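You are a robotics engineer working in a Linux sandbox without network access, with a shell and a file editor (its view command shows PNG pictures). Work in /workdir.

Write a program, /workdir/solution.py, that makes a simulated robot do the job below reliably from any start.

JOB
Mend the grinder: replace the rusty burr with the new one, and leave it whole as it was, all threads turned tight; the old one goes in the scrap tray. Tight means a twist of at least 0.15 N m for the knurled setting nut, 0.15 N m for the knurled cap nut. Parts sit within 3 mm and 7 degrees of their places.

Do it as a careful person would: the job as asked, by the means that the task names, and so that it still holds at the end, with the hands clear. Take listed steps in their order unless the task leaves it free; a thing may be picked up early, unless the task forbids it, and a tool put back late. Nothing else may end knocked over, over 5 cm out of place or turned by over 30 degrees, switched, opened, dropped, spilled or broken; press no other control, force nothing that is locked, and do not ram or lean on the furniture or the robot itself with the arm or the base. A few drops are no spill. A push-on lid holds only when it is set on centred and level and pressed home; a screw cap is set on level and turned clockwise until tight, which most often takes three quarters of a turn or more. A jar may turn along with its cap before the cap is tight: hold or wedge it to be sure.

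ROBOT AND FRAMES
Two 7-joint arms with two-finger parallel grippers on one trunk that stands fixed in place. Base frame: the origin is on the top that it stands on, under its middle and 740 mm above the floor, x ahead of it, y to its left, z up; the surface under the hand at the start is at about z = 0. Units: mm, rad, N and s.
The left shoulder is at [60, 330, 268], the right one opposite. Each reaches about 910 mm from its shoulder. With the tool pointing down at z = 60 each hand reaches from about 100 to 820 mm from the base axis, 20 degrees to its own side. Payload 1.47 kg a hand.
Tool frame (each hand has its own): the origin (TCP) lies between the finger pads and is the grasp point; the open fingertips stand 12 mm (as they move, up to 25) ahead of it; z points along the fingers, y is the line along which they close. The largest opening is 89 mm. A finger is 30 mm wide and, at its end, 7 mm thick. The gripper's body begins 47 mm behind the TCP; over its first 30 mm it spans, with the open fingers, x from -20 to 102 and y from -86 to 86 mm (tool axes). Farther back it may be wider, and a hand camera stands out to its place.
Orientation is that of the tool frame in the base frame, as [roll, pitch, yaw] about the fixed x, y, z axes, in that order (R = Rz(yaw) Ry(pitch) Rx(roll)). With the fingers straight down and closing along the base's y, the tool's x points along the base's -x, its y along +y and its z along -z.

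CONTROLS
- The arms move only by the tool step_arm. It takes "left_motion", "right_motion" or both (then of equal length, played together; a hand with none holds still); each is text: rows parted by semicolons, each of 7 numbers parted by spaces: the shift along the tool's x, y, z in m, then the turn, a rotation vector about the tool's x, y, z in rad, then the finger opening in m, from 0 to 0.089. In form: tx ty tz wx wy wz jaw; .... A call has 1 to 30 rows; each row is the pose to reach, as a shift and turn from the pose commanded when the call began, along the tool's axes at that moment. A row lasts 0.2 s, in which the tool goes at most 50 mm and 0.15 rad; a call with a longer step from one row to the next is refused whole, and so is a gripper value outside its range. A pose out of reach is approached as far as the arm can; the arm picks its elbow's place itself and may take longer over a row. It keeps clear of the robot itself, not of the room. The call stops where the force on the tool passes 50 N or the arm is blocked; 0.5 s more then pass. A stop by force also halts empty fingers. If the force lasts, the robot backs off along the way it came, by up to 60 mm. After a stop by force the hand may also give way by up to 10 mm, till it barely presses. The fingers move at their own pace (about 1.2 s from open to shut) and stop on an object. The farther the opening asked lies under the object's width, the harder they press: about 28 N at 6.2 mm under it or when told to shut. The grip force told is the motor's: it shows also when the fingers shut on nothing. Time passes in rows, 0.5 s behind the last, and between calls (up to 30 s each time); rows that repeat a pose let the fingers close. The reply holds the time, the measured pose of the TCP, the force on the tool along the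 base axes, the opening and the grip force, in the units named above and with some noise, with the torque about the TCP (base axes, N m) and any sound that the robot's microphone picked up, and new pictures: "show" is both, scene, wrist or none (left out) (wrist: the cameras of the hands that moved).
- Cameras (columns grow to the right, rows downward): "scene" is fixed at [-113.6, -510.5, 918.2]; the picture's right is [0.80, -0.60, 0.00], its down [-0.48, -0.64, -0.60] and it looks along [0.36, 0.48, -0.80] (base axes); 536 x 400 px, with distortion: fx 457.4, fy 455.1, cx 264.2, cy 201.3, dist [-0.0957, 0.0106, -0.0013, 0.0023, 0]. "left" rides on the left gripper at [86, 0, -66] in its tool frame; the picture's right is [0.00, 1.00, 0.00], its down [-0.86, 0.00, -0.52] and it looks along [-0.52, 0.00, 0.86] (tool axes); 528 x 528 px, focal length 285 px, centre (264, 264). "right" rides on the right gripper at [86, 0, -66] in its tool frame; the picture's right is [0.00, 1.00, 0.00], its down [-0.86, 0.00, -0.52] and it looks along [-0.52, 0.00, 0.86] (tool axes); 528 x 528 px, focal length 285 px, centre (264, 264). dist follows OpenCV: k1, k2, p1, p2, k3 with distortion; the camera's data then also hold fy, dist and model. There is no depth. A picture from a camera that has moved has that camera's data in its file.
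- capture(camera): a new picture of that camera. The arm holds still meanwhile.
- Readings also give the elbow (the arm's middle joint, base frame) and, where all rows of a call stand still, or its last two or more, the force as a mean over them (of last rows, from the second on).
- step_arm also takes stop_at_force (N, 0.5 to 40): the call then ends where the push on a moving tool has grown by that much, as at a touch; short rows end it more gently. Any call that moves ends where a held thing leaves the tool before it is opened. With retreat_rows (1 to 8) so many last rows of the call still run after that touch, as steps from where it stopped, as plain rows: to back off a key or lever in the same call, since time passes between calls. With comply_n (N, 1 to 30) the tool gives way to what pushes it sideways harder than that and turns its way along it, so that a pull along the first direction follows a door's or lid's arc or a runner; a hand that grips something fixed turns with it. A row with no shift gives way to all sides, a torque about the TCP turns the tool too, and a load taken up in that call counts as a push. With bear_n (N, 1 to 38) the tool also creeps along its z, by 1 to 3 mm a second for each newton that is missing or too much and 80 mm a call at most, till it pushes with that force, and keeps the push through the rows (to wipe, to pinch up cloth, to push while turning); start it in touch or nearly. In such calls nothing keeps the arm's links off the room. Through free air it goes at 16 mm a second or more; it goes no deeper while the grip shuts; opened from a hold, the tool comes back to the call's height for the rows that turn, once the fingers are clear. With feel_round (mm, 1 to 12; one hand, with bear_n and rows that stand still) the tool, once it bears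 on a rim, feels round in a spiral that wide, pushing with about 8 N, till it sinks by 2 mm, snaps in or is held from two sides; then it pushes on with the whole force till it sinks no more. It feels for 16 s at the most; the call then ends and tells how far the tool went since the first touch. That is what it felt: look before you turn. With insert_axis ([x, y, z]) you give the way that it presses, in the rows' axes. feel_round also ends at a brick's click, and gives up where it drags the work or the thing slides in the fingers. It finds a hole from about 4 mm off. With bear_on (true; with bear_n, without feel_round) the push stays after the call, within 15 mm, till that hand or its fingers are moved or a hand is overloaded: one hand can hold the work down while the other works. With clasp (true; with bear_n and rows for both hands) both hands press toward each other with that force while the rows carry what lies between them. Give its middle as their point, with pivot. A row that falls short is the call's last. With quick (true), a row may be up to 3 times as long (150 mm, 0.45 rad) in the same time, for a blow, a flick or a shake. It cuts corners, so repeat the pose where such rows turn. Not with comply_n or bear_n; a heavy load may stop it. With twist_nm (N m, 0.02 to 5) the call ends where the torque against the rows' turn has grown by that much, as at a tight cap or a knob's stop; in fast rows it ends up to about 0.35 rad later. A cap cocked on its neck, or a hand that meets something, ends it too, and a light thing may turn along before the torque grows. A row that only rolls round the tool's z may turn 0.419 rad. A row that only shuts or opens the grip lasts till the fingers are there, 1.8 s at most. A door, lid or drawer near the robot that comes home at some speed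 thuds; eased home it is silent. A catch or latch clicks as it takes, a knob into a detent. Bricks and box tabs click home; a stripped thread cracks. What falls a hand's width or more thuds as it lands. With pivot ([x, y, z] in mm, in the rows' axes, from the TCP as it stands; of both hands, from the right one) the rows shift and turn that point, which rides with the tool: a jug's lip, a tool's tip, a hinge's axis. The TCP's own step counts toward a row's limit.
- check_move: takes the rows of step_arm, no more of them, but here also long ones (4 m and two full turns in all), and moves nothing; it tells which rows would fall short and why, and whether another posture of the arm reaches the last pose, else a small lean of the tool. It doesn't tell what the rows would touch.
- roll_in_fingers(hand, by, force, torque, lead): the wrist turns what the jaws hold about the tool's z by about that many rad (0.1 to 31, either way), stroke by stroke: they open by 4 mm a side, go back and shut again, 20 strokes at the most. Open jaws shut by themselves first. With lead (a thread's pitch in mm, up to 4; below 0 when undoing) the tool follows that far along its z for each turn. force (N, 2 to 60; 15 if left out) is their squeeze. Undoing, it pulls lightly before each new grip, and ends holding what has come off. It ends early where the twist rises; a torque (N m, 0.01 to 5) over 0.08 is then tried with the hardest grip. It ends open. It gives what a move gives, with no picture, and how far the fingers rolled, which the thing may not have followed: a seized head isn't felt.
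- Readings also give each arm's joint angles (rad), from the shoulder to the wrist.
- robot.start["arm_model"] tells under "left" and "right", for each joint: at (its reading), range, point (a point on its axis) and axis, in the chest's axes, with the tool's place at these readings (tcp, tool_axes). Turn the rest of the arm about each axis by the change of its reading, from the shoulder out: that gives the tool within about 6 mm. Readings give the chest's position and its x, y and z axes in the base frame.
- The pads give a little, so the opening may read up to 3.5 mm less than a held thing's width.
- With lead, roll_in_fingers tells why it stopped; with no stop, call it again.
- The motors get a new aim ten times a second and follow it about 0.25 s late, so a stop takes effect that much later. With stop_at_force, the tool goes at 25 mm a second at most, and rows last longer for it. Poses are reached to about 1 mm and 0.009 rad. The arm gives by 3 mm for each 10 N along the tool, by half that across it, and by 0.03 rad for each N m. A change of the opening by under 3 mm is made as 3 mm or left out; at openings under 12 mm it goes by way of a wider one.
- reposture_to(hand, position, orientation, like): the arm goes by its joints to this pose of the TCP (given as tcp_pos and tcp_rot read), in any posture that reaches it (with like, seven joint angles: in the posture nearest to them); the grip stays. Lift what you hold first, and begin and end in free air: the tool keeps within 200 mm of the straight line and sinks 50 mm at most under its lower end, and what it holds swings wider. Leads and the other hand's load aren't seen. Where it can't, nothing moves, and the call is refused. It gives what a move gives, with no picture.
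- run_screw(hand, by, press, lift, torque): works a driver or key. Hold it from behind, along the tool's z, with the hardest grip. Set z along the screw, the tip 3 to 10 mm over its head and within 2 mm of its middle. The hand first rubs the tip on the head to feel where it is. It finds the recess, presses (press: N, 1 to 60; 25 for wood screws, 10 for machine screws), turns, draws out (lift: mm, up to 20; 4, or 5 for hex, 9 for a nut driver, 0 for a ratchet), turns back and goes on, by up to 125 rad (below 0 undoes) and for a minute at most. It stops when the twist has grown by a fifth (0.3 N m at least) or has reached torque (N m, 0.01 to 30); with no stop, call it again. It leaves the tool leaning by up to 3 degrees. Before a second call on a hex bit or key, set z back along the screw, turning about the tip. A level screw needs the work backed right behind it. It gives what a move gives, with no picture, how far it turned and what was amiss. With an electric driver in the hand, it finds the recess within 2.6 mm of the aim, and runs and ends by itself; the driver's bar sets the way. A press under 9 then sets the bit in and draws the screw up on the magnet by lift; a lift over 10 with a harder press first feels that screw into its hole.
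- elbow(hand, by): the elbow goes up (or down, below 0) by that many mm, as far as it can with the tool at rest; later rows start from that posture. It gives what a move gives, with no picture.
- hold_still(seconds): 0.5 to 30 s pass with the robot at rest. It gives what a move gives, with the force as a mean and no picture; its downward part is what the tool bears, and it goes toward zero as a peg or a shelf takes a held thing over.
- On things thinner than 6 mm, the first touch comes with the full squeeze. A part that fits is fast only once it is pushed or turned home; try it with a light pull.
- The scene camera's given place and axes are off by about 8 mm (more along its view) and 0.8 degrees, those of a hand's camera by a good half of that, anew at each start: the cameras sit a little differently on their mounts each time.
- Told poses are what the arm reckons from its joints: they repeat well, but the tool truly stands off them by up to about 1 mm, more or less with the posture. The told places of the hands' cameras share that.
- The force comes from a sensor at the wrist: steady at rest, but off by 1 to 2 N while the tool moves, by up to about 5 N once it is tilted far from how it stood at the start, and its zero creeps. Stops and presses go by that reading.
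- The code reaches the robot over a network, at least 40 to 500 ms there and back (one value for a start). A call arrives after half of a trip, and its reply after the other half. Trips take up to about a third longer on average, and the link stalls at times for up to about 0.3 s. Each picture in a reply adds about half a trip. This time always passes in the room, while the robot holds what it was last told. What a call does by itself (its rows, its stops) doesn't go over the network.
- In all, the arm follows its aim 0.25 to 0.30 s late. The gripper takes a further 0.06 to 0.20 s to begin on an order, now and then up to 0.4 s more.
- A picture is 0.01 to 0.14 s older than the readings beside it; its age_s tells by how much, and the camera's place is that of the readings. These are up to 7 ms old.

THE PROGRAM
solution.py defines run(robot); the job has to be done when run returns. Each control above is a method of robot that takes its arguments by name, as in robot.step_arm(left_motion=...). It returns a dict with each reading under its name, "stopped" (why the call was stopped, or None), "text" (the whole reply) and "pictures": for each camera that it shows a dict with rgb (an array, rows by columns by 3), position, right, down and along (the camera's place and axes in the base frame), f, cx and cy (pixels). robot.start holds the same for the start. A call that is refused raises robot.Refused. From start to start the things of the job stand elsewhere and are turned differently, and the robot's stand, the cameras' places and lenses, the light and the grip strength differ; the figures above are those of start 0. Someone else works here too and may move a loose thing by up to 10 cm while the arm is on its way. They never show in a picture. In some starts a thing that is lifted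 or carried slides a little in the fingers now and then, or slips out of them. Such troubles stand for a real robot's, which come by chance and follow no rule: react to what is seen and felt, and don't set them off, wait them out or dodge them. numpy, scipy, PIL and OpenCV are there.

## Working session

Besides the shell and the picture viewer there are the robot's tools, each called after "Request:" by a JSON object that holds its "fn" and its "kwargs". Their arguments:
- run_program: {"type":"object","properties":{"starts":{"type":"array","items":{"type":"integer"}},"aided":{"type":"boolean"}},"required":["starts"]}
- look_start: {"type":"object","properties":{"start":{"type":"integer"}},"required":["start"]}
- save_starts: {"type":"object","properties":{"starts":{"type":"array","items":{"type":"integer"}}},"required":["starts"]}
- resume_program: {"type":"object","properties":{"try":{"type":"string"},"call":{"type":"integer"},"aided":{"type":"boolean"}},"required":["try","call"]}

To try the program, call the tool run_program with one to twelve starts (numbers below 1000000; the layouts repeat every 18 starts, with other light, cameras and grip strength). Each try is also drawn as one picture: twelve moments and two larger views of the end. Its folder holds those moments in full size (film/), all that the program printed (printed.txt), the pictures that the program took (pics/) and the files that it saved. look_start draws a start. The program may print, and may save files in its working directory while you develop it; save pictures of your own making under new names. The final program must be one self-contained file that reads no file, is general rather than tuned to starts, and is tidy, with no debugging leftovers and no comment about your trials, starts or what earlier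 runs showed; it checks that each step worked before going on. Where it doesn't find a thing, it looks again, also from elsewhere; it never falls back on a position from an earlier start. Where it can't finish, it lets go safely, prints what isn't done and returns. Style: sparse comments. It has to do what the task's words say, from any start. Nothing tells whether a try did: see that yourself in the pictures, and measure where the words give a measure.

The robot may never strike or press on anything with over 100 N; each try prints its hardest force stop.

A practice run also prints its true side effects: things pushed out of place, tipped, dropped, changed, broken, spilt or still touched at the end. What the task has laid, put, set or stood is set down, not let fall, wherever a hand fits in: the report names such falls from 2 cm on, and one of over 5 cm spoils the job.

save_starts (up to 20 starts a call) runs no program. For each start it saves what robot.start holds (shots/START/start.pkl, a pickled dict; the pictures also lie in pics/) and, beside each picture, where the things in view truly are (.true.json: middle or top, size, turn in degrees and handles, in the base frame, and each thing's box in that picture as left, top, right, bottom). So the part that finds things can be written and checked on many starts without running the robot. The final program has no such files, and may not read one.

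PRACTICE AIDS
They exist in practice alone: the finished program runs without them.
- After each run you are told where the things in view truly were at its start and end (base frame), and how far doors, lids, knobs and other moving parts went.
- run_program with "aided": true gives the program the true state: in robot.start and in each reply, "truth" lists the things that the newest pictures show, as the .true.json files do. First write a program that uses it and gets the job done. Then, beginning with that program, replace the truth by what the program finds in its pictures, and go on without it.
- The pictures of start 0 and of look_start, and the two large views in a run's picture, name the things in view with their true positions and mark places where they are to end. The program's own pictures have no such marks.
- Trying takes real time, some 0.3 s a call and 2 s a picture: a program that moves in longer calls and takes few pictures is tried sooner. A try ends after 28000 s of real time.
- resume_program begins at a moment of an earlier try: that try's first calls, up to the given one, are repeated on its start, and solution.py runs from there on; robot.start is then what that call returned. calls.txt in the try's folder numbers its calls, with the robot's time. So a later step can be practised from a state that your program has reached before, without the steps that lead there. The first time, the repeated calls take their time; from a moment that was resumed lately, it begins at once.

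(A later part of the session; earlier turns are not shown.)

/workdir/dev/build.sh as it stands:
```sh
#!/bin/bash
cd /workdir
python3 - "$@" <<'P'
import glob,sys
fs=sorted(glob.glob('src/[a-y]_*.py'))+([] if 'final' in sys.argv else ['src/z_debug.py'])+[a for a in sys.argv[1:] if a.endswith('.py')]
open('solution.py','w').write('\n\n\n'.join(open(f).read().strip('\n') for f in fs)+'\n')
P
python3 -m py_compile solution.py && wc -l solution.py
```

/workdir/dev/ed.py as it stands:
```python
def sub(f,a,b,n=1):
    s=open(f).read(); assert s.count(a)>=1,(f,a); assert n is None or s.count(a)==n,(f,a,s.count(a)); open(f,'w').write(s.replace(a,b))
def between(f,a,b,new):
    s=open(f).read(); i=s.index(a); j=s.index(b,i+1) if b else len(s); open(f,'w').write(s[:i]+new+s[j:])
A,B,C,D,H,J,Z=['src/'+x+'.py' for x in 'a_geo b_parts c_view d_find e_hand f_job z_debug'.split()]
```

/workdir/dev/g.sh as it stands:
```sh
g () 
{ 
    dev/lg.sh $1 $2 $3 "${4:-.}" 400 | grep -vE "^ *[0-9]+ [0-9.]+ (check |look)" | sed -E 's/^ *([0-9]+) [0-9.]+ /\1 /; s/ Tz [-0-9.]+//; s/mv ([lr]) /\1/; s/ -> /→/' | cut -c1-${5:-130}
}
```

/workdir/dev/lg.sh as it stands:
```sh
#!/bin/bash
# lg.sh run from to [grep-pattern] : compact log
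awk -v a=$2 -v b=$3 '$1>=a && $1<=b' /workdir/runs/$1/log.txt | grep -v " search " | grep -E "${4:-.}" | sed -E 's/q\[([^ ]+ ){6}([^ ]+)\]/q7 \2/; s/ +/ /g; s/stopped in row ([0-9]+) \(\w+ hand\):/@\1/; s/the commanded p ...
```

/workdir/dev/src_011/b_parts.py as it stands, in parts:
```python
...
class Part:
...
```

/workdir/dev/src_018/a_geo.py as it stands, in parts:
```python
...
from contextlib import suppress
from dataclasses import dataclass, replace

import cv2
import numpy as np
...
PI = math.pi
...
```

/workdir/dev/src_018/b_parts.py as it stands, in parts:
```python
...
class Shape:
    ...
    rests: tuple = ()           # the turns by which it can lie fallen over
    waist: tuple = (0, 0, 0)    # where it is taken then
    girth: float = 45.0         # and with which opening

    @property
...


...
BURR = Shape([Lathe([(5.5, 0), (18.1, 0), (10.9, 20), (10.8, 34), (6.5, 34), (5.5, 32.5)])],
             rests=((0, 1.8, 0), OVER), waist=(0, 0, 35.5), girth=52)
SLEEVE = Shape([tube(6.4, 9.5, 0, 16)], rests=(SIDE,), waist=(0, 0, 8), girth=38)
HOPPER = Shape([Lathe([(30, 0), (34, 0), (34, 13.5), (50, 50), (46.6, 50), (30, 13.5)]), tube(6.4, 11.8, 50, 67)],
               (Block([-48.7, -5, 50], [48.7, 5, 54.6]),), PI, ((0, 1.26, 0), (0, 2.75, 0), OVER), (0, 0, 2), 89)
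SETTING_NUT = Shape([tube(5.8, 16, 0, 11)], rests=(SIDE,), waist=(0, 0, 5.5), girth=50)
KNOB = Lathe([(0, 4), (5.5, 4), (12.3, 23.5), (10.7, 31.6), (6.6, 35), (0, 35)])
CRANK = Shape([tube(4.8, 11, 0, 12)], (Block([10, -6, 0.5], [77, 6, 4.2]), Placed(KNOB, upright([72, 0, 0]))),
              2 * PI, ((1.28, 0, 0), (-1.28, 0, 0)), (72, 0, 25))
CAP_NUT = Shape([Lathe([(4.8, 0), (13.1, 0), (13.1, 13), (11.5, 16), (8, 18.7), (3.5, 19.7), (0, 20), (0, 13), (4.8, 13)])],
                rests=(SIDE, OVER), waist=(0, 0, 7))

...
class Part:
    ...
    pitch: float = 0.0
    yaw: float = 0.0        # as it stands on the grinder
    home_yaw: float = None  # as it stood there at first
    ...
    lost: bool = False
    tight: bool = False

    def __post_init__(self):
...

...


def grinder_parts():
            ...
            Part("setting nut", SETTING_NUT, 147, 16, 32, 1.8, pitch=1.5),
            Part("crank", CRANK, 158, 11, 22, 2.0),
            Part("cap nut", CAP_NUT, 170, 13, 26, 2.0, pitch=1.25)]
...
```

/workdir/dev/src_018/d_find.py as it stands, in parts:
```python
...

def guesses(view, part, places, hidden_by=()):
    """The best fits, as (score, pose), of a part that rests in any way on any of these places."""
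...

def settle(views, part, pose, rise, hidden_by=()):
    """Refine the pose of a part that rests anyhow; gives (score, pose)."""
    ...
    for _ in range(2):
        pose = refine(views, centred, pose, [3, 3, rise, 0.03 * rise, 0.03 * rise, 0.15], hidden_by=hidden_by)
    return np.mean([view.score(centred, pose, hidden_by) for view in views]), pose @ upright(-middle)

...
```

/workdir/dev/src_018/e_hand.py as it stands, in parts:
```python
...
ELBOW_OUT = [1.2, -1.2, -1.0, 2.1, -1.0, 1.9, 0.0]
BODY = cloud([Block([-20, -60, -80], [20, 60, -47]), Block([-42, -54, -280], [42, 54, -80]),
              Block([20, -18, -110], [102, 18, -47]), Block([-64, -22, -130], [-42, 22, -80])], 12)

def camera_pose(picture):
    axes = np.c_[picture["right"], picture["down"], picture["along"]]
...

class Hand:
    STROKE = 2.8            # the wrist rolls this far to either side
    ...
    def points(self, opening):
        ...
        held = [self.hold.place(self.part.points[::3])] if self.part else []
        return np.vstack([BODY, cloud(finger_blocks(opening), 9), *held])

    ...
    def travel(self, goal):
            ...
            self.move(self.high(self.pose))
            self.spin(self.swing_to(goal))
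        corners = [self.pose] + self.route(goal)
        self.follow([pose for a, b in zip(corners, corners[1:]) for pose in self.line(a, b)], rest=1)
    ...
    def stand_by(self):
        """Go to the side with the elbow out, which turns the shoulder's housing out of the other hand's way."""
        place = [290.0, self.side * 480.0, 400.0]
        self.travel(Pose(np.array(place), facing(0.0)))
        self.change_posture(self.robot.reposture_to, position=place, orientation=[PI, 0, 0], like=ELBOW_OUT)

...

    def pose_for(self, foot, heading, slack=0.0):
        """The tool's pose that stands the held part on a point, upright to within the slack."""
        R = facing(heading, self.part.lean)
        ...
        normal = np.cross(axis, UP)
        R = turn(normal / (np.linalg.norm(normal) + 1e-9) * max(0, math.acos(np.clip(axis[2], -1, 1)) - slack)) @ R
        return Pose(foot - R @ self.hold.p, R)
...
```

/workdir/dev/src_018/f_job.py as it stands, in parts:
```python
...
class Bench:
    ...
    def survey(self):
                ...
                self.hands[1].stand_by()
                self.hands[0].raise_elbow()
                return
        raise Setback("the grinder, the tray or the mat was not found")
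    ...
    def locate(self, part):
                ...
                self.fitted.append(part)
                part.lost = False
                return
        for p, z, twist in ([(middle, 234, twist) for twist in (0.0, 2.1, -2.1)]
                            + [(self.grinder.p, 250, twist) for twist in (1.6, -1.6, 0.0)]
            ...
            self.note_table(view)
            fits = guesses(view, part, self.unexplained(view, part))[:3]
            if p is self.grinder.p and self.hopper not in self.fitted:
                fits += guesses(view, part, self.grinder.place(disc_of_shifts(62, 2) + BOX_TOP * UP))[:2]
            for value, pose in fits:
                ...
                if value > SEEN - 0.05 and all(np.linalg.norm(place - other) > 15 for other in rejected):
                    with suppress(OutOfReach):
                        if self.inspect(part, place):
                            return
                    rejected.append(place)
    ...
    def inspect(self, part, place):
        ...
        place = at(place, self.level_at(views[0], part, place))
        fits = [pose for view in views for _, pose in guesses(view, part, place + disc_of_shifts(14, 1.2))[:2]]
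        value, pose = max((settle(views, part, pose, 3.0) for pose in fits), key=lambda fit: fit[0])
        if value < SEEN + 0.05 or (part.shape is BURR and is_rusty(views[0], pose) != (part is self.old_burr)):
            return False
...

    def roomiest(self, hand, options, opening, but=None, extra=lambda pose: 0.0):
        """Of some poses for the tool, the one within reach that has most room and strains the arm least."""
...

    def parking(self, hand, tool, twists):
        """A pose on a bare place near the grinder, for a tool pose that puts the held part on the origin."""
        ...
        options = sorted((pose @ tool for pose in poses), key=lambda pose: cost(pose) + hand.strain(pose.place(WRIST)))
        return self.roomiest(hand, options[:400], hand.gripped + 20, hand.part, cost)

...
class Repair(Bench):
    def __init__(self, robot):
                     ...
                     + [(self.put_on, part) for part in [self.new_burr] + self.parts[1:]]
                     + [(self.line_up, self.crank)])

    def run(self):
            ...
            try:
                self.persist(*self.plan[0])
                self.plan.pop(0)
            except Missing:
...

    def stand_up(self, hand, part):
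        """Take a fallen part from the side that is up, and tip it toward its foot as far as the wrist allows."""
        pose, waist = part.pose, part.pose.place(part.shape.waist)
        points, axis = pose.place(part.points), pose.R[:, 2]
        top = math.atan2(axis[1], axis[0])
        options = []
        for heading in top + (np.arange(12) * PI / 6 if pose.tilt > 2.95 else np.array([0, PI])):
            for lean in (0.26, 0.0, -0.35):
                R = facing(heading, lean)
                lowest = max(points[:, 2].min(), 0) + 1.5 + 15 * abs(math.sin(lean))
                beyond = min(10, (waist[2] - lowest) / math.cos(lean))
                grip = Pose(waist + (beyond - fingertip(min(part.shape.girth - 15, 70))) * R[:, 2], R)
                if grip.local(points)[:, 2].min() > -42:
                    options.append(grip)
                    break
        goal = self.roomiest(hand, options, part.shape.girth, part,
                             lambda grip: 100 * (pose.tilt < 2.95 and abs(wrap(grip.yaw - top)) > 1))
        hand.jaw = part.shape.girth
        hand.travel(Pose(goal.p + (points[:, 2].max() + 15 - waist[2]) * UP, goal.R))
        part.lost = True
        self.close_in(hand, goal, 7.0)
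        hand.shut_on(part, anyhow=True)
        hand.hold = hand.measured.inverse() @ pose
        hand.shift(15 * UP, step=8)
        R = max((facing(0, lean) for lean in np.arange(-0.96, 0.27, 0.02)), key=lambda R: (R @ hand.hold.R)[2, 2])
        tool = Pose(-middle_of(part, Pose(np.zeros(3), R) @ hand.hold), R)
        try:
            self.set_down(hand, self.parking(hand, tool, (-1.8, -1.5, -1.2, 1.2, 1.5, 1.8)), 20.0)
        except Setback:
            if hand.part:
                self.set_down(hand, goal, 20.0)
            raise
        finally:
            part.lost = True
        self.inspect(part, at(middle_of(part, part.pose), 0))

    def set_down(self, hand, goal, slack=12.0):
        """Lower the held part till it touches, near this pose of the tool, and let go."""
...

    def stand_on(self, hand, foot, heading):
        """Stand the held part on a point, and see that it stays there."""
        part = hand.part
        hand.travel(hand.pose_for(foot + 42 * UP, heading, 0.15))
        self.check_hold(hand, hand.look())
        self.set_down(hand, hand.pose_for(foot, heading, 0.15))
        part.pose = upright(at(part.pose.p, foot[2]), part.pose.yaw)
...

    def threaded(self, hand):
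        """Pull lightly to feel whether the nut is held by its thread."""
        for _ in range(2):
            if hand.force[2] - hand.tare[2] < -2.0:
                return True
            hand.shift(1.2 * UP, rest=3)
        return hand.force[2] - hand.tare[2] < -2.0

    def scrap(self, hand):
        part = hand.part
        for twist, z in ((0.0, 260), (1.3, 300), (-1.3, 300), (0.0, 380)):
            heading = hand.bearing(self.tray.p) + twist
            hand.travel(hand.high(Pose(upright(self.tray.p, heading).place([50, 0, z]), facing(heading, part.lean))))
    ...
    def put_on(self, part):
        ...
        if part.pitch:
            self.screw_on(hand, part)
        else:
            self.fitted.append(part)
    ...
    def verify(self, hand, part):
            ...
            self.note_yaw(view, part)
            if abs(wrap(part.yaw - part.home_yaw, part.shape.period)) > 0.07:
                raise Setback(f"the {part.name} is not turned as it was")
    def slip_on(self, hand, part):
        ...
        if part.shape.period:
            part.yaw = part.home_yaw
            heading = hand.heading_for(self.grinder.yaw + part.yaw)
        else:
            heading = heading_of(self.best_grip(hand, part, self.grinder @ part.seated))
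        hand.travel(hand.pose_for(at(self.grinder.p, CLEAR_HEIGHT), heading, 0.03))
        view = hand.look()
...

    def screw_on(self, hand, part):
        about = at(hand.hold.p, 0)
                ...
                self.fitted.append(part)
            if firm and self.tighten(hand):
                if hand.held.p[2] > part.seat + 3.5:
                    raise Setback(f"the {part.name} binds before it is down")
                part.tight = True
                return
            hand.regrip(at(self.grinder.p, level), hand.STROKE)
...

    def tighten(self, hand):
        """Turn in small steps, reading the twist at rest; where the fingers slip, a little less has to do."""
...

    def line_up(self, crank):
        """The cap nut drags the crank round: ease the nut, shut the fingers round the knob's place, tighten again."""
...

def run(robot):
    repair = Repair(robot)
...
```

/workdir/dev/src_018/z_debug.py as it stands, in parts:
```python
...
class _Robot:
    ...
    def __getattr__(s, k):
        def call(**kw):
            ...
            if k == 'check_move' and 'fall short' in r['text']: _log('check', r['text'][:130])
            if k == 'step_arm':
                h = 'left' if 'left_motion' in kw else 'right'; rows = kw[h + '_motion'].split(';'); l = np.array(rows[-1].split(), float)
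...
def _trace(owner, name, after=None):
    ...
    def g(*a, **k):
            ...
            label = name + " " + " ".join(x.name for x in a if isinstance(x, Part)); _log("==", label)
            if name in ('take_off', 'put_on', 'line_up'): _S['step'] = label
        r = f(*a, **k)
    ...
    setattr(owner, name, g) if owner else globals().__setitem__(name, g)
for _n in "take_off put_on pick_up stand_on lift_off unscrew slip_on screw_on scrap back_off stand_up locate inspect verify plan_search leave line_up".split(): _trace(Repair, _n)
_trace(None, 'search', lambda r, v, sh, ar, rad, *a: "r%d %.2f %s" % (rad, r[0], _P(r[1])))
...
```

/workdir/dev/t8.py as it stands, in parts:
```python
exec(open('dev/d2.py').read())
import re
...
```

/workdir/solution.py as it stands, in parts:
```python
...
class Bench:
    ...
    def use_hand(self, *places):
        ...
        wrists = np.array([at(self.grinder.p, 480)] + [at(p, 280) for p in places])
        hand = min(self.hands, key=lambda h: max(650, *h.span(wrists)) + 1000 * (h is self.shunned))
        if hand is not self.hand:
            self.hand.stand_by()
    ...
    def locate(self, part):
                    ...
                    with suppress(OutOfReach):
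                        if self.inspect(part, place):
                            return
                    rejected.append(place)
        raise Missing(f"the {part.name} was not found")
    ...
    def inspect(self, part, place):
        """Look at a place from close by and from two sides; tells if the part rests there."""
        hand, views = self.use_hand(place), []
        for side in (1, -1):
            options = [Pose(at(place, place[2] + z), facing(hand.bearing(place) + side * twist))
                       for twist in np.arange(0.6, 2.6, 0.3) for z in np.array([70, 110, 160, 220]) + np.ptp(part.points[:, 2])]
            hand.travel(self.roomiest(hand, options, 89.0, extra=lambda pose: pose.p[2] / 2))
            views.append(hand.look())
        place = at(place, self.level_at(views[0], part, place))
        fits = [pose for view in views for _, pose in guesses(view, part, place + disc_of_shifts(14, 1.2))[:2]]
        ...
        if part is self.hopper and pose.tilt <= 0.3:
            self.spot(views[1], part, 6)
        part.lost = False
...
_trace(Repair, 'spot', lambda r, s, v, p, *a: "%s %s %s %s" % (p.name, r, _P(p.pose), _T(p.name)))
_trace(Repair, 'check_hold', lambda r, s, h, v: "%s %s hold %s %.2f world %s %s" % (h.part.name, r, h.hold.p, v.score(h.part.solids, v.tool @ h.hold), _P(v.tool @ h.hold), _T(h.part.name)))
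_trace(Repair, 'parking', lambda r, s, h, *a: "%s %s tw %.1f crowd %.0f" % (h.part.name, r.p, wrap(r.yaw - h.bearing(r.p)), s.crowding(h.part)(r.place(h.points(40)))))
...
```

```bash
cd /workdir; cat > /tmp/e1.py <<'P'
exec(open('dev/ed.py').read())
# ---- normal flow
between(J,'    def threaded(self, hand):','    def scrap(','''    def threaded(self, hand):
        """Pull lightly to feel whether the nut is held by its thread."""
        start = hand.measured.p[2]
        for _ in range(5):
            if hand.force[2] - hand.tare[2] < -2.0:
                return True
            if hand.measured.p[2] > start + 2.5:
                return False
            hand.shift(1.2 * UP, rest=3)
        return True

''')
sub(J,'''        part.lost = False
        self.rise(hand)
''','''        part.lost = part.tight = False
        try:
            self.rise(hand)
        except Setback:
            if hand.part:
                self.fitted.append(part)
            raise
''')
sub(H,'''            self.spin(self.swing_to(goal))
''','''            with suppress(OutOfReach):
                self.spin(self.swing_to(goal))
''')
sub(H,'''        place = [290.0, self.side * 480.0, 400.0]
''','''        place = [290.0, self.side * 480.0, 400.0]
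        self.raise_elbow()
''')
sub(J,'''            try:
                self.persist(*self.plan[0])''','''            try:
                self.hand.raise_elbow()
                self.persist(*self.plan[0])''')
sub(J,'''                self.hands[0].raise_elbow()
''','')
sub(J,'''                     + [(self.line_up, self.crank)])
''','''                     + [(self.line_up, self.crank), (self.tighten, self.cap)])
        self.corrections = 0
''')
sub(B,'''    yaw: float = 0.0        # as it''','''    drag: float = 0.0       # the turn by which the nut above takes it along
    yaw: float = 0.0        # as it''')
sub(B,'158, 11, 22, 2.0)','158, 11, 22, 2.0, drag=0.13)')
sub(B,'''    tight: bool = False
''','')
sub(J,'part.lost = part.tight = False','part.lost = False')
sub(J,'''            self.screw_on(hand, part)
        else:''','''            self.screw_on(hand, part, tight=part is not self.cap)
        else:''')
sub(J,'wrap(part.yaw - part.home_yaw, part.shape.period)','wrap(part.yaw - part.home_yaw - part.drag, part.shape.period)')
sub(J,'''            part.yaw = part.home_yaw
''','''            part.yaw = part.home_yaw + part.drag
''')
sub(J,'def screw_on(self, hand, part):','def screw_on(self, hand, part, tight):')
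sub(J,'if firm and self.tighten(hand):','if firm and (not tight or self.twist_home(hand)):')
sub(J,'''                part.tight = True
''','')
sub(J,'def tighten(self, hand):','def twist_home(self, hand):')
between(J,'    def line_up(self, crank):','def run(robot):','''    def crank_error(self, hand):
        heading = self.grinder.yaw + self.crank.home_yaw
        heading += PI * (abs(wrap(heading - hand.bearing(self.grinder.p))) > PI / 2)
        self.note_yaw(self.hover(hand, self.cap, facing(heading)), self.crank)
        return wrap(self.crank.yaw - self.crank.home_yaw)

    def grip_cap(self, hand, roll):
        self.hover(hand, self.cap, facing(hand.pose.yaw))
        hand.spin(roll - hand.roll)
        self.grip(hand, self.cap, self.grinder @ self.cap.seated, facing(hand.pose.yaw))

    def line_up(self, crank):
        """Where the crank stands askew, ease the cap nut and shut the fingers round the knob's place."""
        hand = self.use_hand()
        while self.corrections < 5 and not -0.035 < self.crank_error(hand) < 0.065:
            self.corrections += 1
            home = self.grinder @ upright(crank.seat * UP, crank.home_yaw + 0.035)
            grips = [grip_pose(crank, home.place([72, 0, 17]), facing(home.yaw + side)) for side in (0, PI)]
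            grip = self.roomiest(hand, grips, 60.0)
            self.grip_cap(hand, min(hand.roll, 1.5))
            hand.spin(1.0, 0.2, 0.1, rest=1)
            hand.release()
            hand.jaw = 80.0
            hand.travel(hand.high(grip))
            self.close_in(hand, grip)
            hand.set_jaw(24.0)
            hand.set_jaw(45.0)
            self.grip_cap(hand, hand.STROKE)
            self.screw_on(hand, self.cap, tight=False)
            hand.release()

    def tighten(self, cap):
        hand = self.use_hand()
        self.grip_cap(hand, hand.STROKE)
        self.screw_on(hand, cap, tight=True)
        hand.release()
        self.verify(hand, cap)
        if abs(self.crank_error(hand)) > 0.08:
            if self.corrections < 3:
                self.plan += [(self.line_up, self.crank), (self.tighten, cap)]
            else:
                print("Not done: the crank is not turned as it was")


''')
sub(J,'42 * UP, heading, 0.15))','42 * UP, heading))')
sub(J,'hand.pose_for(foot, heading, 0.15)','hand.pose_for(foot, heading)')
sub(J,', heading, 0.03)',', heading)',2)
sub(H,'def pose_for(self, foot, heading, slack=0.0):','def pose_for(self, foot, heading):')
sub(H,'upright to within the slack.','upright to within what the camera can tell.')
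sub(H,'- slack)) @ R','- 0.03)) @ R')
sub(Z,"'put_on', 'line_up')","'put_on', 'line_up', 'tighten')")
sub(Z,"leave line_up\"","leave line_up tighten\"")
sub(Z,"            if k == 'step_arm':","            if k in ('elbow', 'reposture_to'): _log(k, kw['hand'], r[kw['hand'] + '_joint angles'], r['stopped'] or '')\n            if k == 'step_arm':")

# ---- fallen parts
sub(B,'''    waist: tuple = (0, 0, 0)    # where it is taken then
    girth: float = 45.0         # and with which opening
''','''    waists: tuple = ()          # the places, with their widths, where it can be taken then
    girth: float = 45.0         # and with which opening
    ends_alike: bool = False
''')
sub(B,'rests=((0, 1.8, 0), OVER), waist=(0, 0, 35.5), girth=52)','rests=((0, 1.8, 0), OVER), waists=[((0, 0, 35.5), 21.5)], girth=52)')
sub(B,'waist=(0, 0, 8), girth=38)','waists=[((0, 0, 8), 19)], girth=38, ends_alike=True)')
sub(B,', (0, 0, 2), 89)',',\n               [((0, 0, 2), 68), ((0, 0, 68), 24)], 89)')
sub(B,'waist=(0, 0, 5.5), girth=50)','waists=[((0, 0, 5.5), 32)], girth=50, ends_alike=True)')
sub(B,'(72, 0, 25))','[((72, 0, 25), 24)])')
sub(B,'waist=(0, 0, 7))','waists=[((0, 0, 7), 26)])')
between(H,'BODY = cloud(','def camera_pose','''BODY = [Block([-20, -60, -80], [20, 60, -47]), Block([-42, -54, -280], [42, 54, -80]),
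        Block([20, -18, -110], [102, 18, -47]), Block([-64, -22, -130], [-42, 22, -80])]
BODY_POINTS = cloud(BODY, 12)


''')
sub(H,'np.vstack([BODY, cloud','np.vstack([BODY_POINTS, cloud')
sub(H,'class Hand:','''def side_grips(part):
    """The tool's poses for taking a fallen part across its axis, but for those that the part or the ground bars."""
    pose, shape = part.pose, part.shape
    points, axis = pose.place(cloud(outline_of(part), 3.0)), pose.R[:, 2]
    ground = max(points[:, 2].min(), 0)
    headings = math.atan2(axis[1], axis[0]) + np.arange(0, 2 * PI, PI / 6 if pose.tilt > 2.95 else PI)
    for (waist, width), heading, lean in product(shape.waists, headings, np.arange(-1.0, 0.9, 0.1)):
        R, waist = facing(heading, lean), pose.place(waist)
        depth = min(10, (waist[2] - ground - 1.5 - 15 * abs(math.sin(lean))) / math.cos(lean))
        grip = Pose(waist + (depth - fingertip(width)) * R[:, 2], R)
        stages = [(width + 3, 0)] + [(shape.girth, rise) for rise in (0, 15, 30)]
        if depth > 2.5 and grip.place(BODY_POINTS)[:, 2].min() > ground + 10 and not any(
                block.contains(grip.local(points - rise * UP)).any()
                for opening, rise in stages for block in BODY + finger_blocks(opening)):
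            yield grip


def tipping(part, grip):
    """The least tilt to which a grip can bring a fallen part on the table, and the tool's lean for that."""
    leans, axis = np.arange(-1.0, 0.46, 0.05), grip.R.T @ part.pose.R[:, 2]
    ups = -np.sin(leans) * axis[0] - np.cos(leans) * axis[2]
    ups = abs(ups) if part.shape.ends_alike else ups
    return math.acos(min(1.0, ups.max())), leans[ups.argmax()]


class Hand:''')
sub(A,'from dataclasses import dataclass, replace\n','from dataclasses import dataclass, replace\nfrom itertools import product\n')
between(J,'    def stand_up(self, hand, part):','    def set_down(','''    def stand_up(self, hand, part):
        """Tip a fallen part toward its foot; where there is no room for that, lay it somewhere else first."""
        pose, grips = part.pose, list(side_grips(part))
        least = min((tipping(part, grip)[0] for grip in grips), default=0.0)

        def cost(grip):
            gap = tipping(part, grip)[0] - least
            return 300 * gap if gap < 0.25 else 350 + 150 * abs(lean_of(grip.R))

        goal = self.roomiest(hand, grips, part.shape.girth, part, cost)
        if cost(goal) < 350:
            lean, then = tipping(part, goal)[1], None
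        else:
            lean = lean_of(goal.R)
            then = goal.inverse() @ min(grips, key=lambda grip: cost(grip) + abs(wrap(grip.yaw - goal.yaw)))
        hand.jaw = part.shape.girth
        hand.travel(hand.high(goal))
        hand.move(Pose(goal.p + (np.ptp(pose.place(part.points)[:, 2]) + 20) * UP, goal.R))
        part.lost = True
        self.close_in(hand, goal, 7.0)
        hand.shut_on(part, anyhow=True)
        hand.hold = hand.measured.inverse() @ pose
        hand.shift(15 * UP, step=8)
        tool = Pose(np.zeros(3), facing(0, lean))
        tool = Pose(-middle_of(part, tool @ hand.hold), tool.R)
        try:
            self.set_down(hand, self.parking(hand, tool, (-1.8, -1.5, -1.2, 1.2, 1.5, 1.8), then), 20.0)
        except Setback:
            if hand.part:
                self.set_down(hand, goal, 20.0)
            raise
        finally:
            part.lost = True

''')
between(J,'    def roomiest(','    def parking(','''    def roomiest(self, hand, options, opening, but=None, extra=lambda pose: 0.0, then=None):
        """Of some poses for the tool, the one within reach that has most room and strains the arm least.

        If `then` is given, the pose that lies so far from it counts as well.
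        """
        crowding, points = self.crowding(but), hand.points(opening)

        def stages(pose):
            return [pose, pose @ then] if then else [pose]

        def cost(pose):
            twist = abs(wrap(pose.yaw - hand.bearing(pose.p)))
            strain = max(hand.strain(pose.place(WRIST)), hand.strain(at(pose.place(WRIST), 480)))
            tries = sum(np.linalg.norm(b.p - pose.p) < 15 and np.linalg.norm(turn_between(b.R, pose.R)) < 0.25
                        for b in self.blocked)
            return crowding(pose.place(points)) + strain + 10 * twist + 500 * (twist > 2.75) + 400 * tries

        ranked = sorted(((sum(map(cost, stages(pose))) + extra(pose), pose) for pose in options), key=lambda item: item[0])
        for value, pose in ranked[:30]:
            if value < math.inf and all(map(hand.can_reach, stages(pose))):
                return pose
        raise OutOfReach(f"the {hand.name} hand does not reach there")

''')
sub(J,'def parking(self, hand, tool, twists):','def parking(self, hand, tool, twists, then=None):')
sub(J,'hand.gripped + 20, hand.part, cost)','hand.gripped + 20, hand.part, cost, then)')
between(D,'def guesses(','def settle(','''def guesses(views, part, places, rise=0.5, tile=100):
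    """The best fits, as (score, pose), of a part that rests in any way on any of these places."""
    solids, found = outline_of(part), []
    tiles = np.unique(views[0].project(places) // tile, axis=0, return_inverse=True)[1].ravel()
    for group in (places[tiles == k] for k in np.unique(tiles)):
        middle = group.mean(axis=0)
        blur = max(1.0, round(1.2 * views[0].f / np.linalg.norm(middle - views[0].camera.p) * 2) / 2)
        for poses in rest_poses(part):
            scores = np.array([sum(view.scan(solids, upright(middle) @ pose, group - middle, blur, 3.0) for view in views)
                               for pose in poses])
            k, i = np.unravel_index(scores.argmax(), scores.shape)
            found.append((scores[k, i], upright(group[i]) @ poses[k]))
    found.sort(key=lambda fit: -fit[0])
    return sorted((settle(views, part, pose, rise) for _, pose in found[:6]), key=lambda fit: -fit[0])


''')
sub(D,'def settle(views, part, pose, rise, hidden_by=()):','def settle(views, part, pose, rise):')
sub(D,'0.03 * rise, 0.15], hidden_by=hidden_by)','0.03 * rise, 0.15])')
sub(D,'view.score(centred, pose, hidden_by)','view.score(centred, pose)')
sub(J,'guesses(view, part, self.unexplained','guesses([view], part, self.unexplained')
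sub(J,'guesses(view, part, self.grinder.place','guesses([view], part, self.grinder.place')
between(J,'        fits = [pose for view in views for _, pose in guesses','        if value < SEEN + 0.05','''        value, pose = max(guesses(views, part, place + disc_of_shifts(14, 1.2), 3.0, 2000),
                          key=lambda fit: fit[0] - 0.04 * np.clip(abs(middle_of(part, fit[1])[2] - place[2]), 1, 6))
''')
P
python3 /tmp/e1.py && dev/build.sh; cat > dev/t12.py <<'P'
exec(open('dev/d2.py').read())
for part in grinder_parts():
    for poses in list(rest_poses(part))[1:]:
        part.pose=upright([300,0,0])@poses[0]; t=time.time(); gs=list(side_grips(part)); axis=part.pose.R[:,2]; top=math.atan2(axis[1],axis[0])
        gs=[g for g in gs if part.pose.tilt<2.95 or abs(wrap(g.yaw-top))<0.01]
        print(part.name,'t%.0f'%math.degrees(part.pose.tilt),'%.1fs'%(time.time()-t),' '.join('%s%.1f:%.2f'%('F' if abs(wrap(g.yaw-top))<1 else 'R',lean_of(g.R),tipping(part,g)[0]) for g in gs).replace('0.','.'))
P
python3 dev/t12.py
```

```text
1662 solution.py
rusty burr t103 0.0s F-.4:1.20 F-.3:1.10 F-.2:1.00 F-.1:.90 F-.0:.80 F.1:.70 F.2:.60 F.3:.50 F.4:.40 R-.4:.95 R-.3:1.05 R-.2:1.15 R-.1:1.25 R-.0:1.35 R.1:1.45 R.2:1.55 R.3:1.65 R.4:1.75
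rusty burr t180 0.0s 
spacer sleeve t90 0.0s F-.3:.82 F-.2:.77 F-.1:.67 F-.0:.57 F.1:.47 F.2:.37 F.3:.27 R-.3:.82 R-.2:.77 R-.1:.67 R-.0:.57 R.1:.47 R.2:.37 R.3:.27
hopper t72 0.3s F-.4:.66 F-.3:.56 F-.2:.46 R.2:1.01 R.3:1.11 R.4:1.21 F-.2:.46 F-.1:.36 F-.0:.26 F.1:.16 F.2:.06 F.3:.01 F.4:.01 F.5:.01 F.6:.01 F.7:.01 F.8:.01 R-1.0:.01 R-.9:.01 R-.8:.01 R-.7:.11 R-.6:.21 R-.5:.31 R-.4:.41 R-.3:.51 R-.2:.61 R-.1:.71 R-.0:.81 R.1:.91 R.2:1.01
hopper t158 0.2s F-1.0:2.08 F-.9:2.18 F-.8:2.28 F-.7:2.38 F-.6:2.35 F-.5:2.25 F-.4:2.15 F-.3:2.05 F-.2:1.95 F-.1:1.85 F-.0:1.75 F.1:1.65 F.2:1.55 R-.2:2.10 R-.1:2.20 R-.0:2.30 R.1:2.40 R.2:2.33 R.3:2.23 R.4:2.13 R.5:2.03 R.6:1.93 R.7:1.83 R.8:1.73
hopper t180 1.5s F-.6:2.09 F-.5:2.19 F-.4:2.29 F-.3:2.39 F-.2:2.34 F-.1:2.24 F-.0:2.14 F.1:2.04 F.2:1.94 F.3:1.84 F.4:1.74 F.5:1.64 F.6:1.54
setting nut t90 0.1s F-1.0:.12 F-.9:.22 F-.8:.32 F-.7:.42 F-.6:.52 F-.5:.62 F-.4:.72 F-.3:.82 F-.2:.77 F-.1:.67 F-.0:.57 F.1:.47 F.2:.37 F.3:.27 F.4:.17 F.5:.07 F.6:.02 R-1.0:.12 R-.9:.22 R-.8:.32 R-.7:.42 R-.6:.52 R-.5:.62 R-.4:.72 R-.3:.82 R-.2:.77 R-.1:.67 R-.0:.57 R.1:.47 R.2:.37 R.3:.27 R.4:.17 R.5:.07 R.6:.02
crank t73 0.1s F-.7:.98 F-.6:.88 F-.5:.78 F-.4:.68 F-.3:.58 F-.2:.48 F-.1:.38 F-.0:.28 F.1:.18 F.2:.08 F.3:.02 F.4:.02 F.5:.02 F.6:.02 R-1.0:.02 R-.9:.02 R-.8:.03 R-.7:.13 R-.6:.23 R-.5:.33 R-.4:.43 R-.3:.53 R-.2:.63 R-.1:.73 R-.0:.83 R.1:.93 R.2:1.03 R.3:1.13 R.4:1.23 R.5:1.33 R.6:1.43
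crank t73 0.1s F-.7:.98 F-.6:.88 F-.5:.78 F-.4:.68 F-.3:.58 F-.2:.48 F-.1:.38 F-.0:.28 F.1:.18 F.2:.08 F.3:.02 F.4:.02 F.5:.02 F.6:.02 R-1.0:.02 R-.9:.02 R-.8:.03 R-.7:.13 R-.6:.23 R-.5:.33 R-.4:.43 R-.3:.53 R-.2:.63 R-.1:.73 R-.0:.83 R.1:.93 R.2:1.03 R.3:1.13 R.4:1.23 R.5:1.33 R.6:1.43
cap nut t90 0.0s F-.7:1.27 F-.6:1.17 F-.5:1.07 F-.4:.97 F-.3:.87 F-.2:.77 F-.1:.67 F-.0:.57 F.1:.47 F.2:.37 F.3:.27 F.4:.17 F.5:.07 F.6:.02 R-.7:.42 R-.6:.52 R-.5:.62 R-.4:.72 R-.3:.82 R-.2:.92 R-.1:1.02 R-.0:1.12 R.1:1.22 R.2:1.32 R.3:1.42 R.4:1.52 R.5:1.62 R.6:1.72
cap nut t180 0.3s F-.6:2.09 F-.5:2.19 F-.4:2.29 F-.3:2.39 F-.2:2.34 F-.1:2.24 F-.0:2.14 F.1:2.04 F.2:1.94 F.3:1.84 F.4:1.74 F.5:1.64 F.6:1.54
```

```bash
cd /workdir; cat > /tmp/e2.py <<'P'
exec(open('dev/ed.py').read())
between(H,'def tipping(','class Hand:','''def tipping(part, grip):
    """The least tilt at which a grip can set a fallen part down, with a fall counted as more; and the lean for it."""
    hold, leans = grip.inverse() @ part.pose, np.arange(-1.0, 0.46, 0.05)
    ups = -np.c_[np.sin(leans), 0 * leans, np.cos(leans)]
    cosines = np.clip(ups @ hold.R[:, 2], -1, 1)
    fall = (ups @ hold.place(part.points).T).min(axis=1) + 15 * abs(ups[:, 0]) - fingertip(part.width) * ups[:, 2]
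    tilts = np.arccos(abs(cosines) if part.shape.ends_alike else cosines) + 0.04 * np.maximum(fall - 8, 0)
    return max(tilts.min(), 0.2), leans[tilts.argmin()]


''')
sub(H,'depth = min(10,','depth = min(7,')
sub(B,'((0, 0, 68), 24)','((0, 0, 65), 24)')
sub(B,'waists=[((0, 0, 35.5), 21.5)], girth=52)','waists=[((0, 0, 35.5), 21.5), ((0, 0, 0), 36)], girth=52)')
sub(J,'return 300 * gap if gap < 0.25 else 350 + 150 * abs(lean_of(grip.R))','return 300 * gap + 30 * abs(lean_of(grip.R)) if gap < 0.25 else 350 + 150 * abs(lean_of(grip.R))')
P
python3 /tmp/e2.py; sed -i "s/'%s%.1f:%.2f'%(\(.*\),tipping(part,g)\[0\])/'%s%.1f:%.2f@%.1f'%(\1,*tipping(part,g))/; s/ for g in gs).replace/ for g in gs if tipping(part,g)[0]<min(tipping(part,h)[0] for h in gs)+0.25).replace/" dev/t12.py; python3 dev/t12.py
```

```text
rusty burr t103 0.1s F.3:.50@-1.0 F.4:.40@-1.0 F.3:.50@-1.0 F.4:.47@-1.0 F.5:.44@-1.0 F.6:.41@-1.0 R-1.0:.35@.5 R-.9:.45@.5 R-.8:.55@.5
rusty burr t180 0.5s F-1.0:1.69@.5 F.5:1.64@-1.0 F.6:1.54@-1.0 F.7:1.44@-1.0
spacer sleeve t90 0.0s F.1:.47@-1.0 F.2:.37@-1.0 F.3:.27@-1.0 R.1:.47@-1.0 R.2:.37@-1.0 R.3:.27@-1.0
hopper t72 0.4s F-.1:.36@-1.0 F-.0:.26@-1.0 F.1:.20@-1.0 F.2:.20@-1.0 F.3:.20@-.9 F.4:.20@-.8 F.5:.20@-.7 F.6:.20@-.6 F.7:.20@-.5 F.8:.20@-.4 R-1.0:.20@.3 R-.9:.20@.4 R-.8:.20@.5 R-.7:.20@.5 R-.6:.21@.5 R-.5:.31@.5 R-.4:.41@.5
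hopper t158 0.3s F.6:1.15@-1.0 F.7:1.05@-1.0 F.8:.95@-1.0
hopper t180 2.0s F.6:1.54@-1.0 F.7:1.44@-1.0 F.8:1.34@-1.0
setting nut t90 0.1s F-1.0:.20@.5 F-.9:.22@.5 F-.8:.32@.5 F-.7:.42@.5 F.2:.37@-1.0 F.3:.27@-1.0 F.4:.20@-1.0 F.5:.20@-1.0 F.6:.20@-.9 R-1.0:.20@.5 R-.9:.22@.5 R-.8:.32@.5 R-.7:.42@.5 R.2:.37@-1.0 R.3:.27@-1.0 R.4:.20@-1.0 R.5:.20@-1.0 R.6:.20@-.9
crank t73 0.1s F-.1:.38@-1.0 F-.0:.28@-1.0 F.1:.20@-1.0 F.2:.20@-1.0 F.3:.20@-1.0 F.4:.20@-.9 F.5:.20@-.8 F.6:.20@-.7 R-1.0:.20@.3 R-.9:.20@.4 R-.8:.20@.5 R-.7:.20@.5 R-.6:.23@.5 R-.5:.33@.5 R-.4:.43@.5
crank t73 0.1s F-.1:.38@-1.0 F-.0:.28@-1.0 F.1:.20@-1.0 F.2:.20@-1.0 F.3:.20@-1.0 F.4:.20@-.9 F.5:.20@-.8 F.6:.20@-.7 R-1.0:.20@.3 R-.9:.20@.4 R-.8:.20@.5 R-.7:.20@.5 R-.6:.23@.5 R-.5:.33@.5 R-.4:.43@.5
cap nut t90 0.0s F.2:.37@-1.0 F.3:.27@-1.0 F.4:.20@-1.0 F.5:.20@-1.0 F.6:.20@-.9 R-.7:.42@.5
cap nut t180 0.3s F.4:1.74@-1.0 F.5:1.64@-1.0 F.6:1.54@-1.0
```

```bash
cd /workdir; source dev/g.sh; g 018_start7 744 900 "guesses|== |!!" 170 | head -24; grep -E "^ *(74[5-9]|75[0-9]) .*look" runs/018_start7/log.txt
```

```text
744 !! dropped
744 == back_off 
745 == put_on new burr
745 == locate new burr
748 guesses n2249 0.59 [185. -252.] t104 | 0.46 [435. 17.] t108 | 0.46 [422. 114.] t96 TRUE[[181,-248] y-30.0 t103 z[-13,40]]
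748 == inspect new burr
764 == inspect new burr
774 guesses n429 0.55 [439. 12.] t100 | 0.53 [439. 10.] t100 | 0.11 [438. 31.] t2 TRUE[[181,-248] y-30.0 t103 z[-13,40]]
774 guesses n429 0.47 [435. 7.] t105 | 0.44 [437. 31.] t105 | 0.23 [439. 5.] t4 TRUE[[181,-248] y-30.0 t103 z[-13,40]]
774 == inspect new burr
784 guesses n429 0.14 [419. 99.] t103 | 0.09 [416. 122.] t179 | 0.07 [409. 109.] t0 TRUE[[181,-248] y-30.0 t103 z[-13,40]]
784 guesses n429 0.27 [422. 111.] t106 | 0.21 [436. 113.] t179 | 0.20 [425. 118.] t106 TRUE[[181,-248] y-30.0 t103 z[-13,40]]
789 guesses n2404 0.48 [181. -248.] t106 | 0.44 [390. -152.] t99 | 0.35 [163. -52.] t178 TRUE[[181,-248] y-30.0 t103 z[-13,40]]
789 == inspect new burr
797 guesses n429 0.40 [402. -147.] t100 | 0.28 [381. -160.] t105 | 0.25 [391. -157.] t3 TRUE[[181,-248] y-30.0 t103 z[-13,40]]
797 guesses n429 0.41 [400. -149.] t105 | 0.31 [395. -162.] t103 | 0.23 [404. -151.] t180 TRUE[[181,-248] y-30.0 t103 z[-13,40]]
802 guesses n3548 0.59 [452. -143.] t103 | 0.47 [176. -246.] t101 | 0.44 [185. -252.] t101 TRUE[[181,-248] y-30.0 t103 z[-13,40]]
802 == inspect new burr
807 guesses n4136 0.49 [164. 203.] t103 | 0.37 [241. 330.] t103 | 0.34 [453. -3.] t105 TRUE[[181,-248] y-30.0 t103 z[-13,40]]
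807 guesses n3001 0.46 [265. 102.] t179 | 0.45 [268. 99.] t177 | 0.36 [309. 102.] t102 TRUE[[181,-248] y-30.0 t103 z[-13,40]]
807 == inspect new burr
815 guesses n429 0.39 [177. 196.] t103 | 0.25 [180. 201.] t4 | 0.18 [158. 191.] t179 TRUE[[181,-248] y-30.0 t103 z[-13,40]]
815 guesses n429 0.49 [177. 194.] t101 | 0.20 [168. 187.] t2 | 0.13 [168. 200.] t179 TRUE[[181,-248] y-30.0 t103 z[-13,40]]
815 == inspect new burr
 748 1660.1 look 108_l [ 265.6 -181.8  234. ]
 752 1667.1 look 109_l [ 184.2 -251.8  104.2]
```

```bash
cd /workdir; cat > /tmp/e3.py <<'P'
exec(open('dev/ed.py').read())
sub(J,'''        hand = min(self.hands, key=lambda h: max(650, *h.span(wrists)) + 1000 * (h is self.shunned))
''','''
        def cost(hand):
            by_other_arm = any(flat_distance(p, hand.shoulder * [1, -1, 1]) < 175 for p in places)
            return max(650, *hand.span(wrists)) + 200 * by_other_arm + 1000 * (hand is self.shunned)

        hand = min(self.hands, key=cost)
''')
sub(J,'''            hand.travel(self.roomiest(hand, options, 89.0, extra=lambda pose: pose.p[2] / 2))
            views.append(hand.look())
''','''            with suppress(OutOfReach):
                hand.travel(self.roomiest(hand, options, 89.0, extra=lambda pose: pose.p[2] / 2))
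                views.append(hand.look())
        if not views:
            return False
''')
sub(J,'''        hand, views = self.use_hand(place), []
''','''        hand, views = self.use_hand(place), []
        hand.jaw = 89.0
''')
sub(J,'self.spot(views[1], part, 6)','self.spot(views[-1], part, 6)')
sub(J,'''                    with suppress(OutOfReach):
                        if self.inspect(part, place):
                            return
''','''                    if self.inspect(part, place):
                        return
''')
sub(Z,"_trace(Repair, 'check_hold'","_trace(Repair, 'roomiest', lambda r, s, h, o, *a: '%s n%d %s tw %.1f lean %.1f' % (h.name, len(o), r.p, wrap(r.yaw - h.bearing(r.p)), lean_of(r.R)))\n_trace(Repair, 'check_hold'")
P
python3 /tmp/e3.py; cat > dev/x6.py <<'P'
_p2=print
def print(*a): _log("!!", *a)
_drops={}; _slip_on=Repair.slip_on; _N={'hopper':2,'new burr':2,'crank':2}
def _slip_on2(self,hand,part):
    if _drops.get(part.name,0)>=_N.get(part.name,1): return _slip_on(self,hand,part)
    _drops[part.name]=_drops.get(part.name,0)+1
    h=_rng.uniform(60,140); hand.shift(h*UP)
    try: hand.move(Pose(hand.pose.p,hand.pose.R@turn([_rng.uniform(-0.25,0.25),_rng.uniform(-0.4,0.4),0])),stop_at_force=5,step=5)
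    except Setback: pass
    part.pose,part.lost=upright(at(hand.held.p,0)),True; hand.part=None; hand.set_jaw(60.0); hand.robot.hold_still(seconds=2)
    _log('DROP',part.name,_drops[part.name],part.pose.p,round(h))
    raise Setback('dropped')
Repair.slip_on=_slip_on2
_run0=_run
def _run(robot):
    global _rng
    _rng=np.random.default_rng(int(robot.start['pictures']['left']['rgb'].sum()))
    _run0(robot); _print([(s.__name__,p.name) for s,p in _S['job'].plan[:1]])
P
dev/build.sh dev/x6.py; python3 -m pyflakes solution.py 2>/dev/null | head
```

```text
1693 solution.py
```

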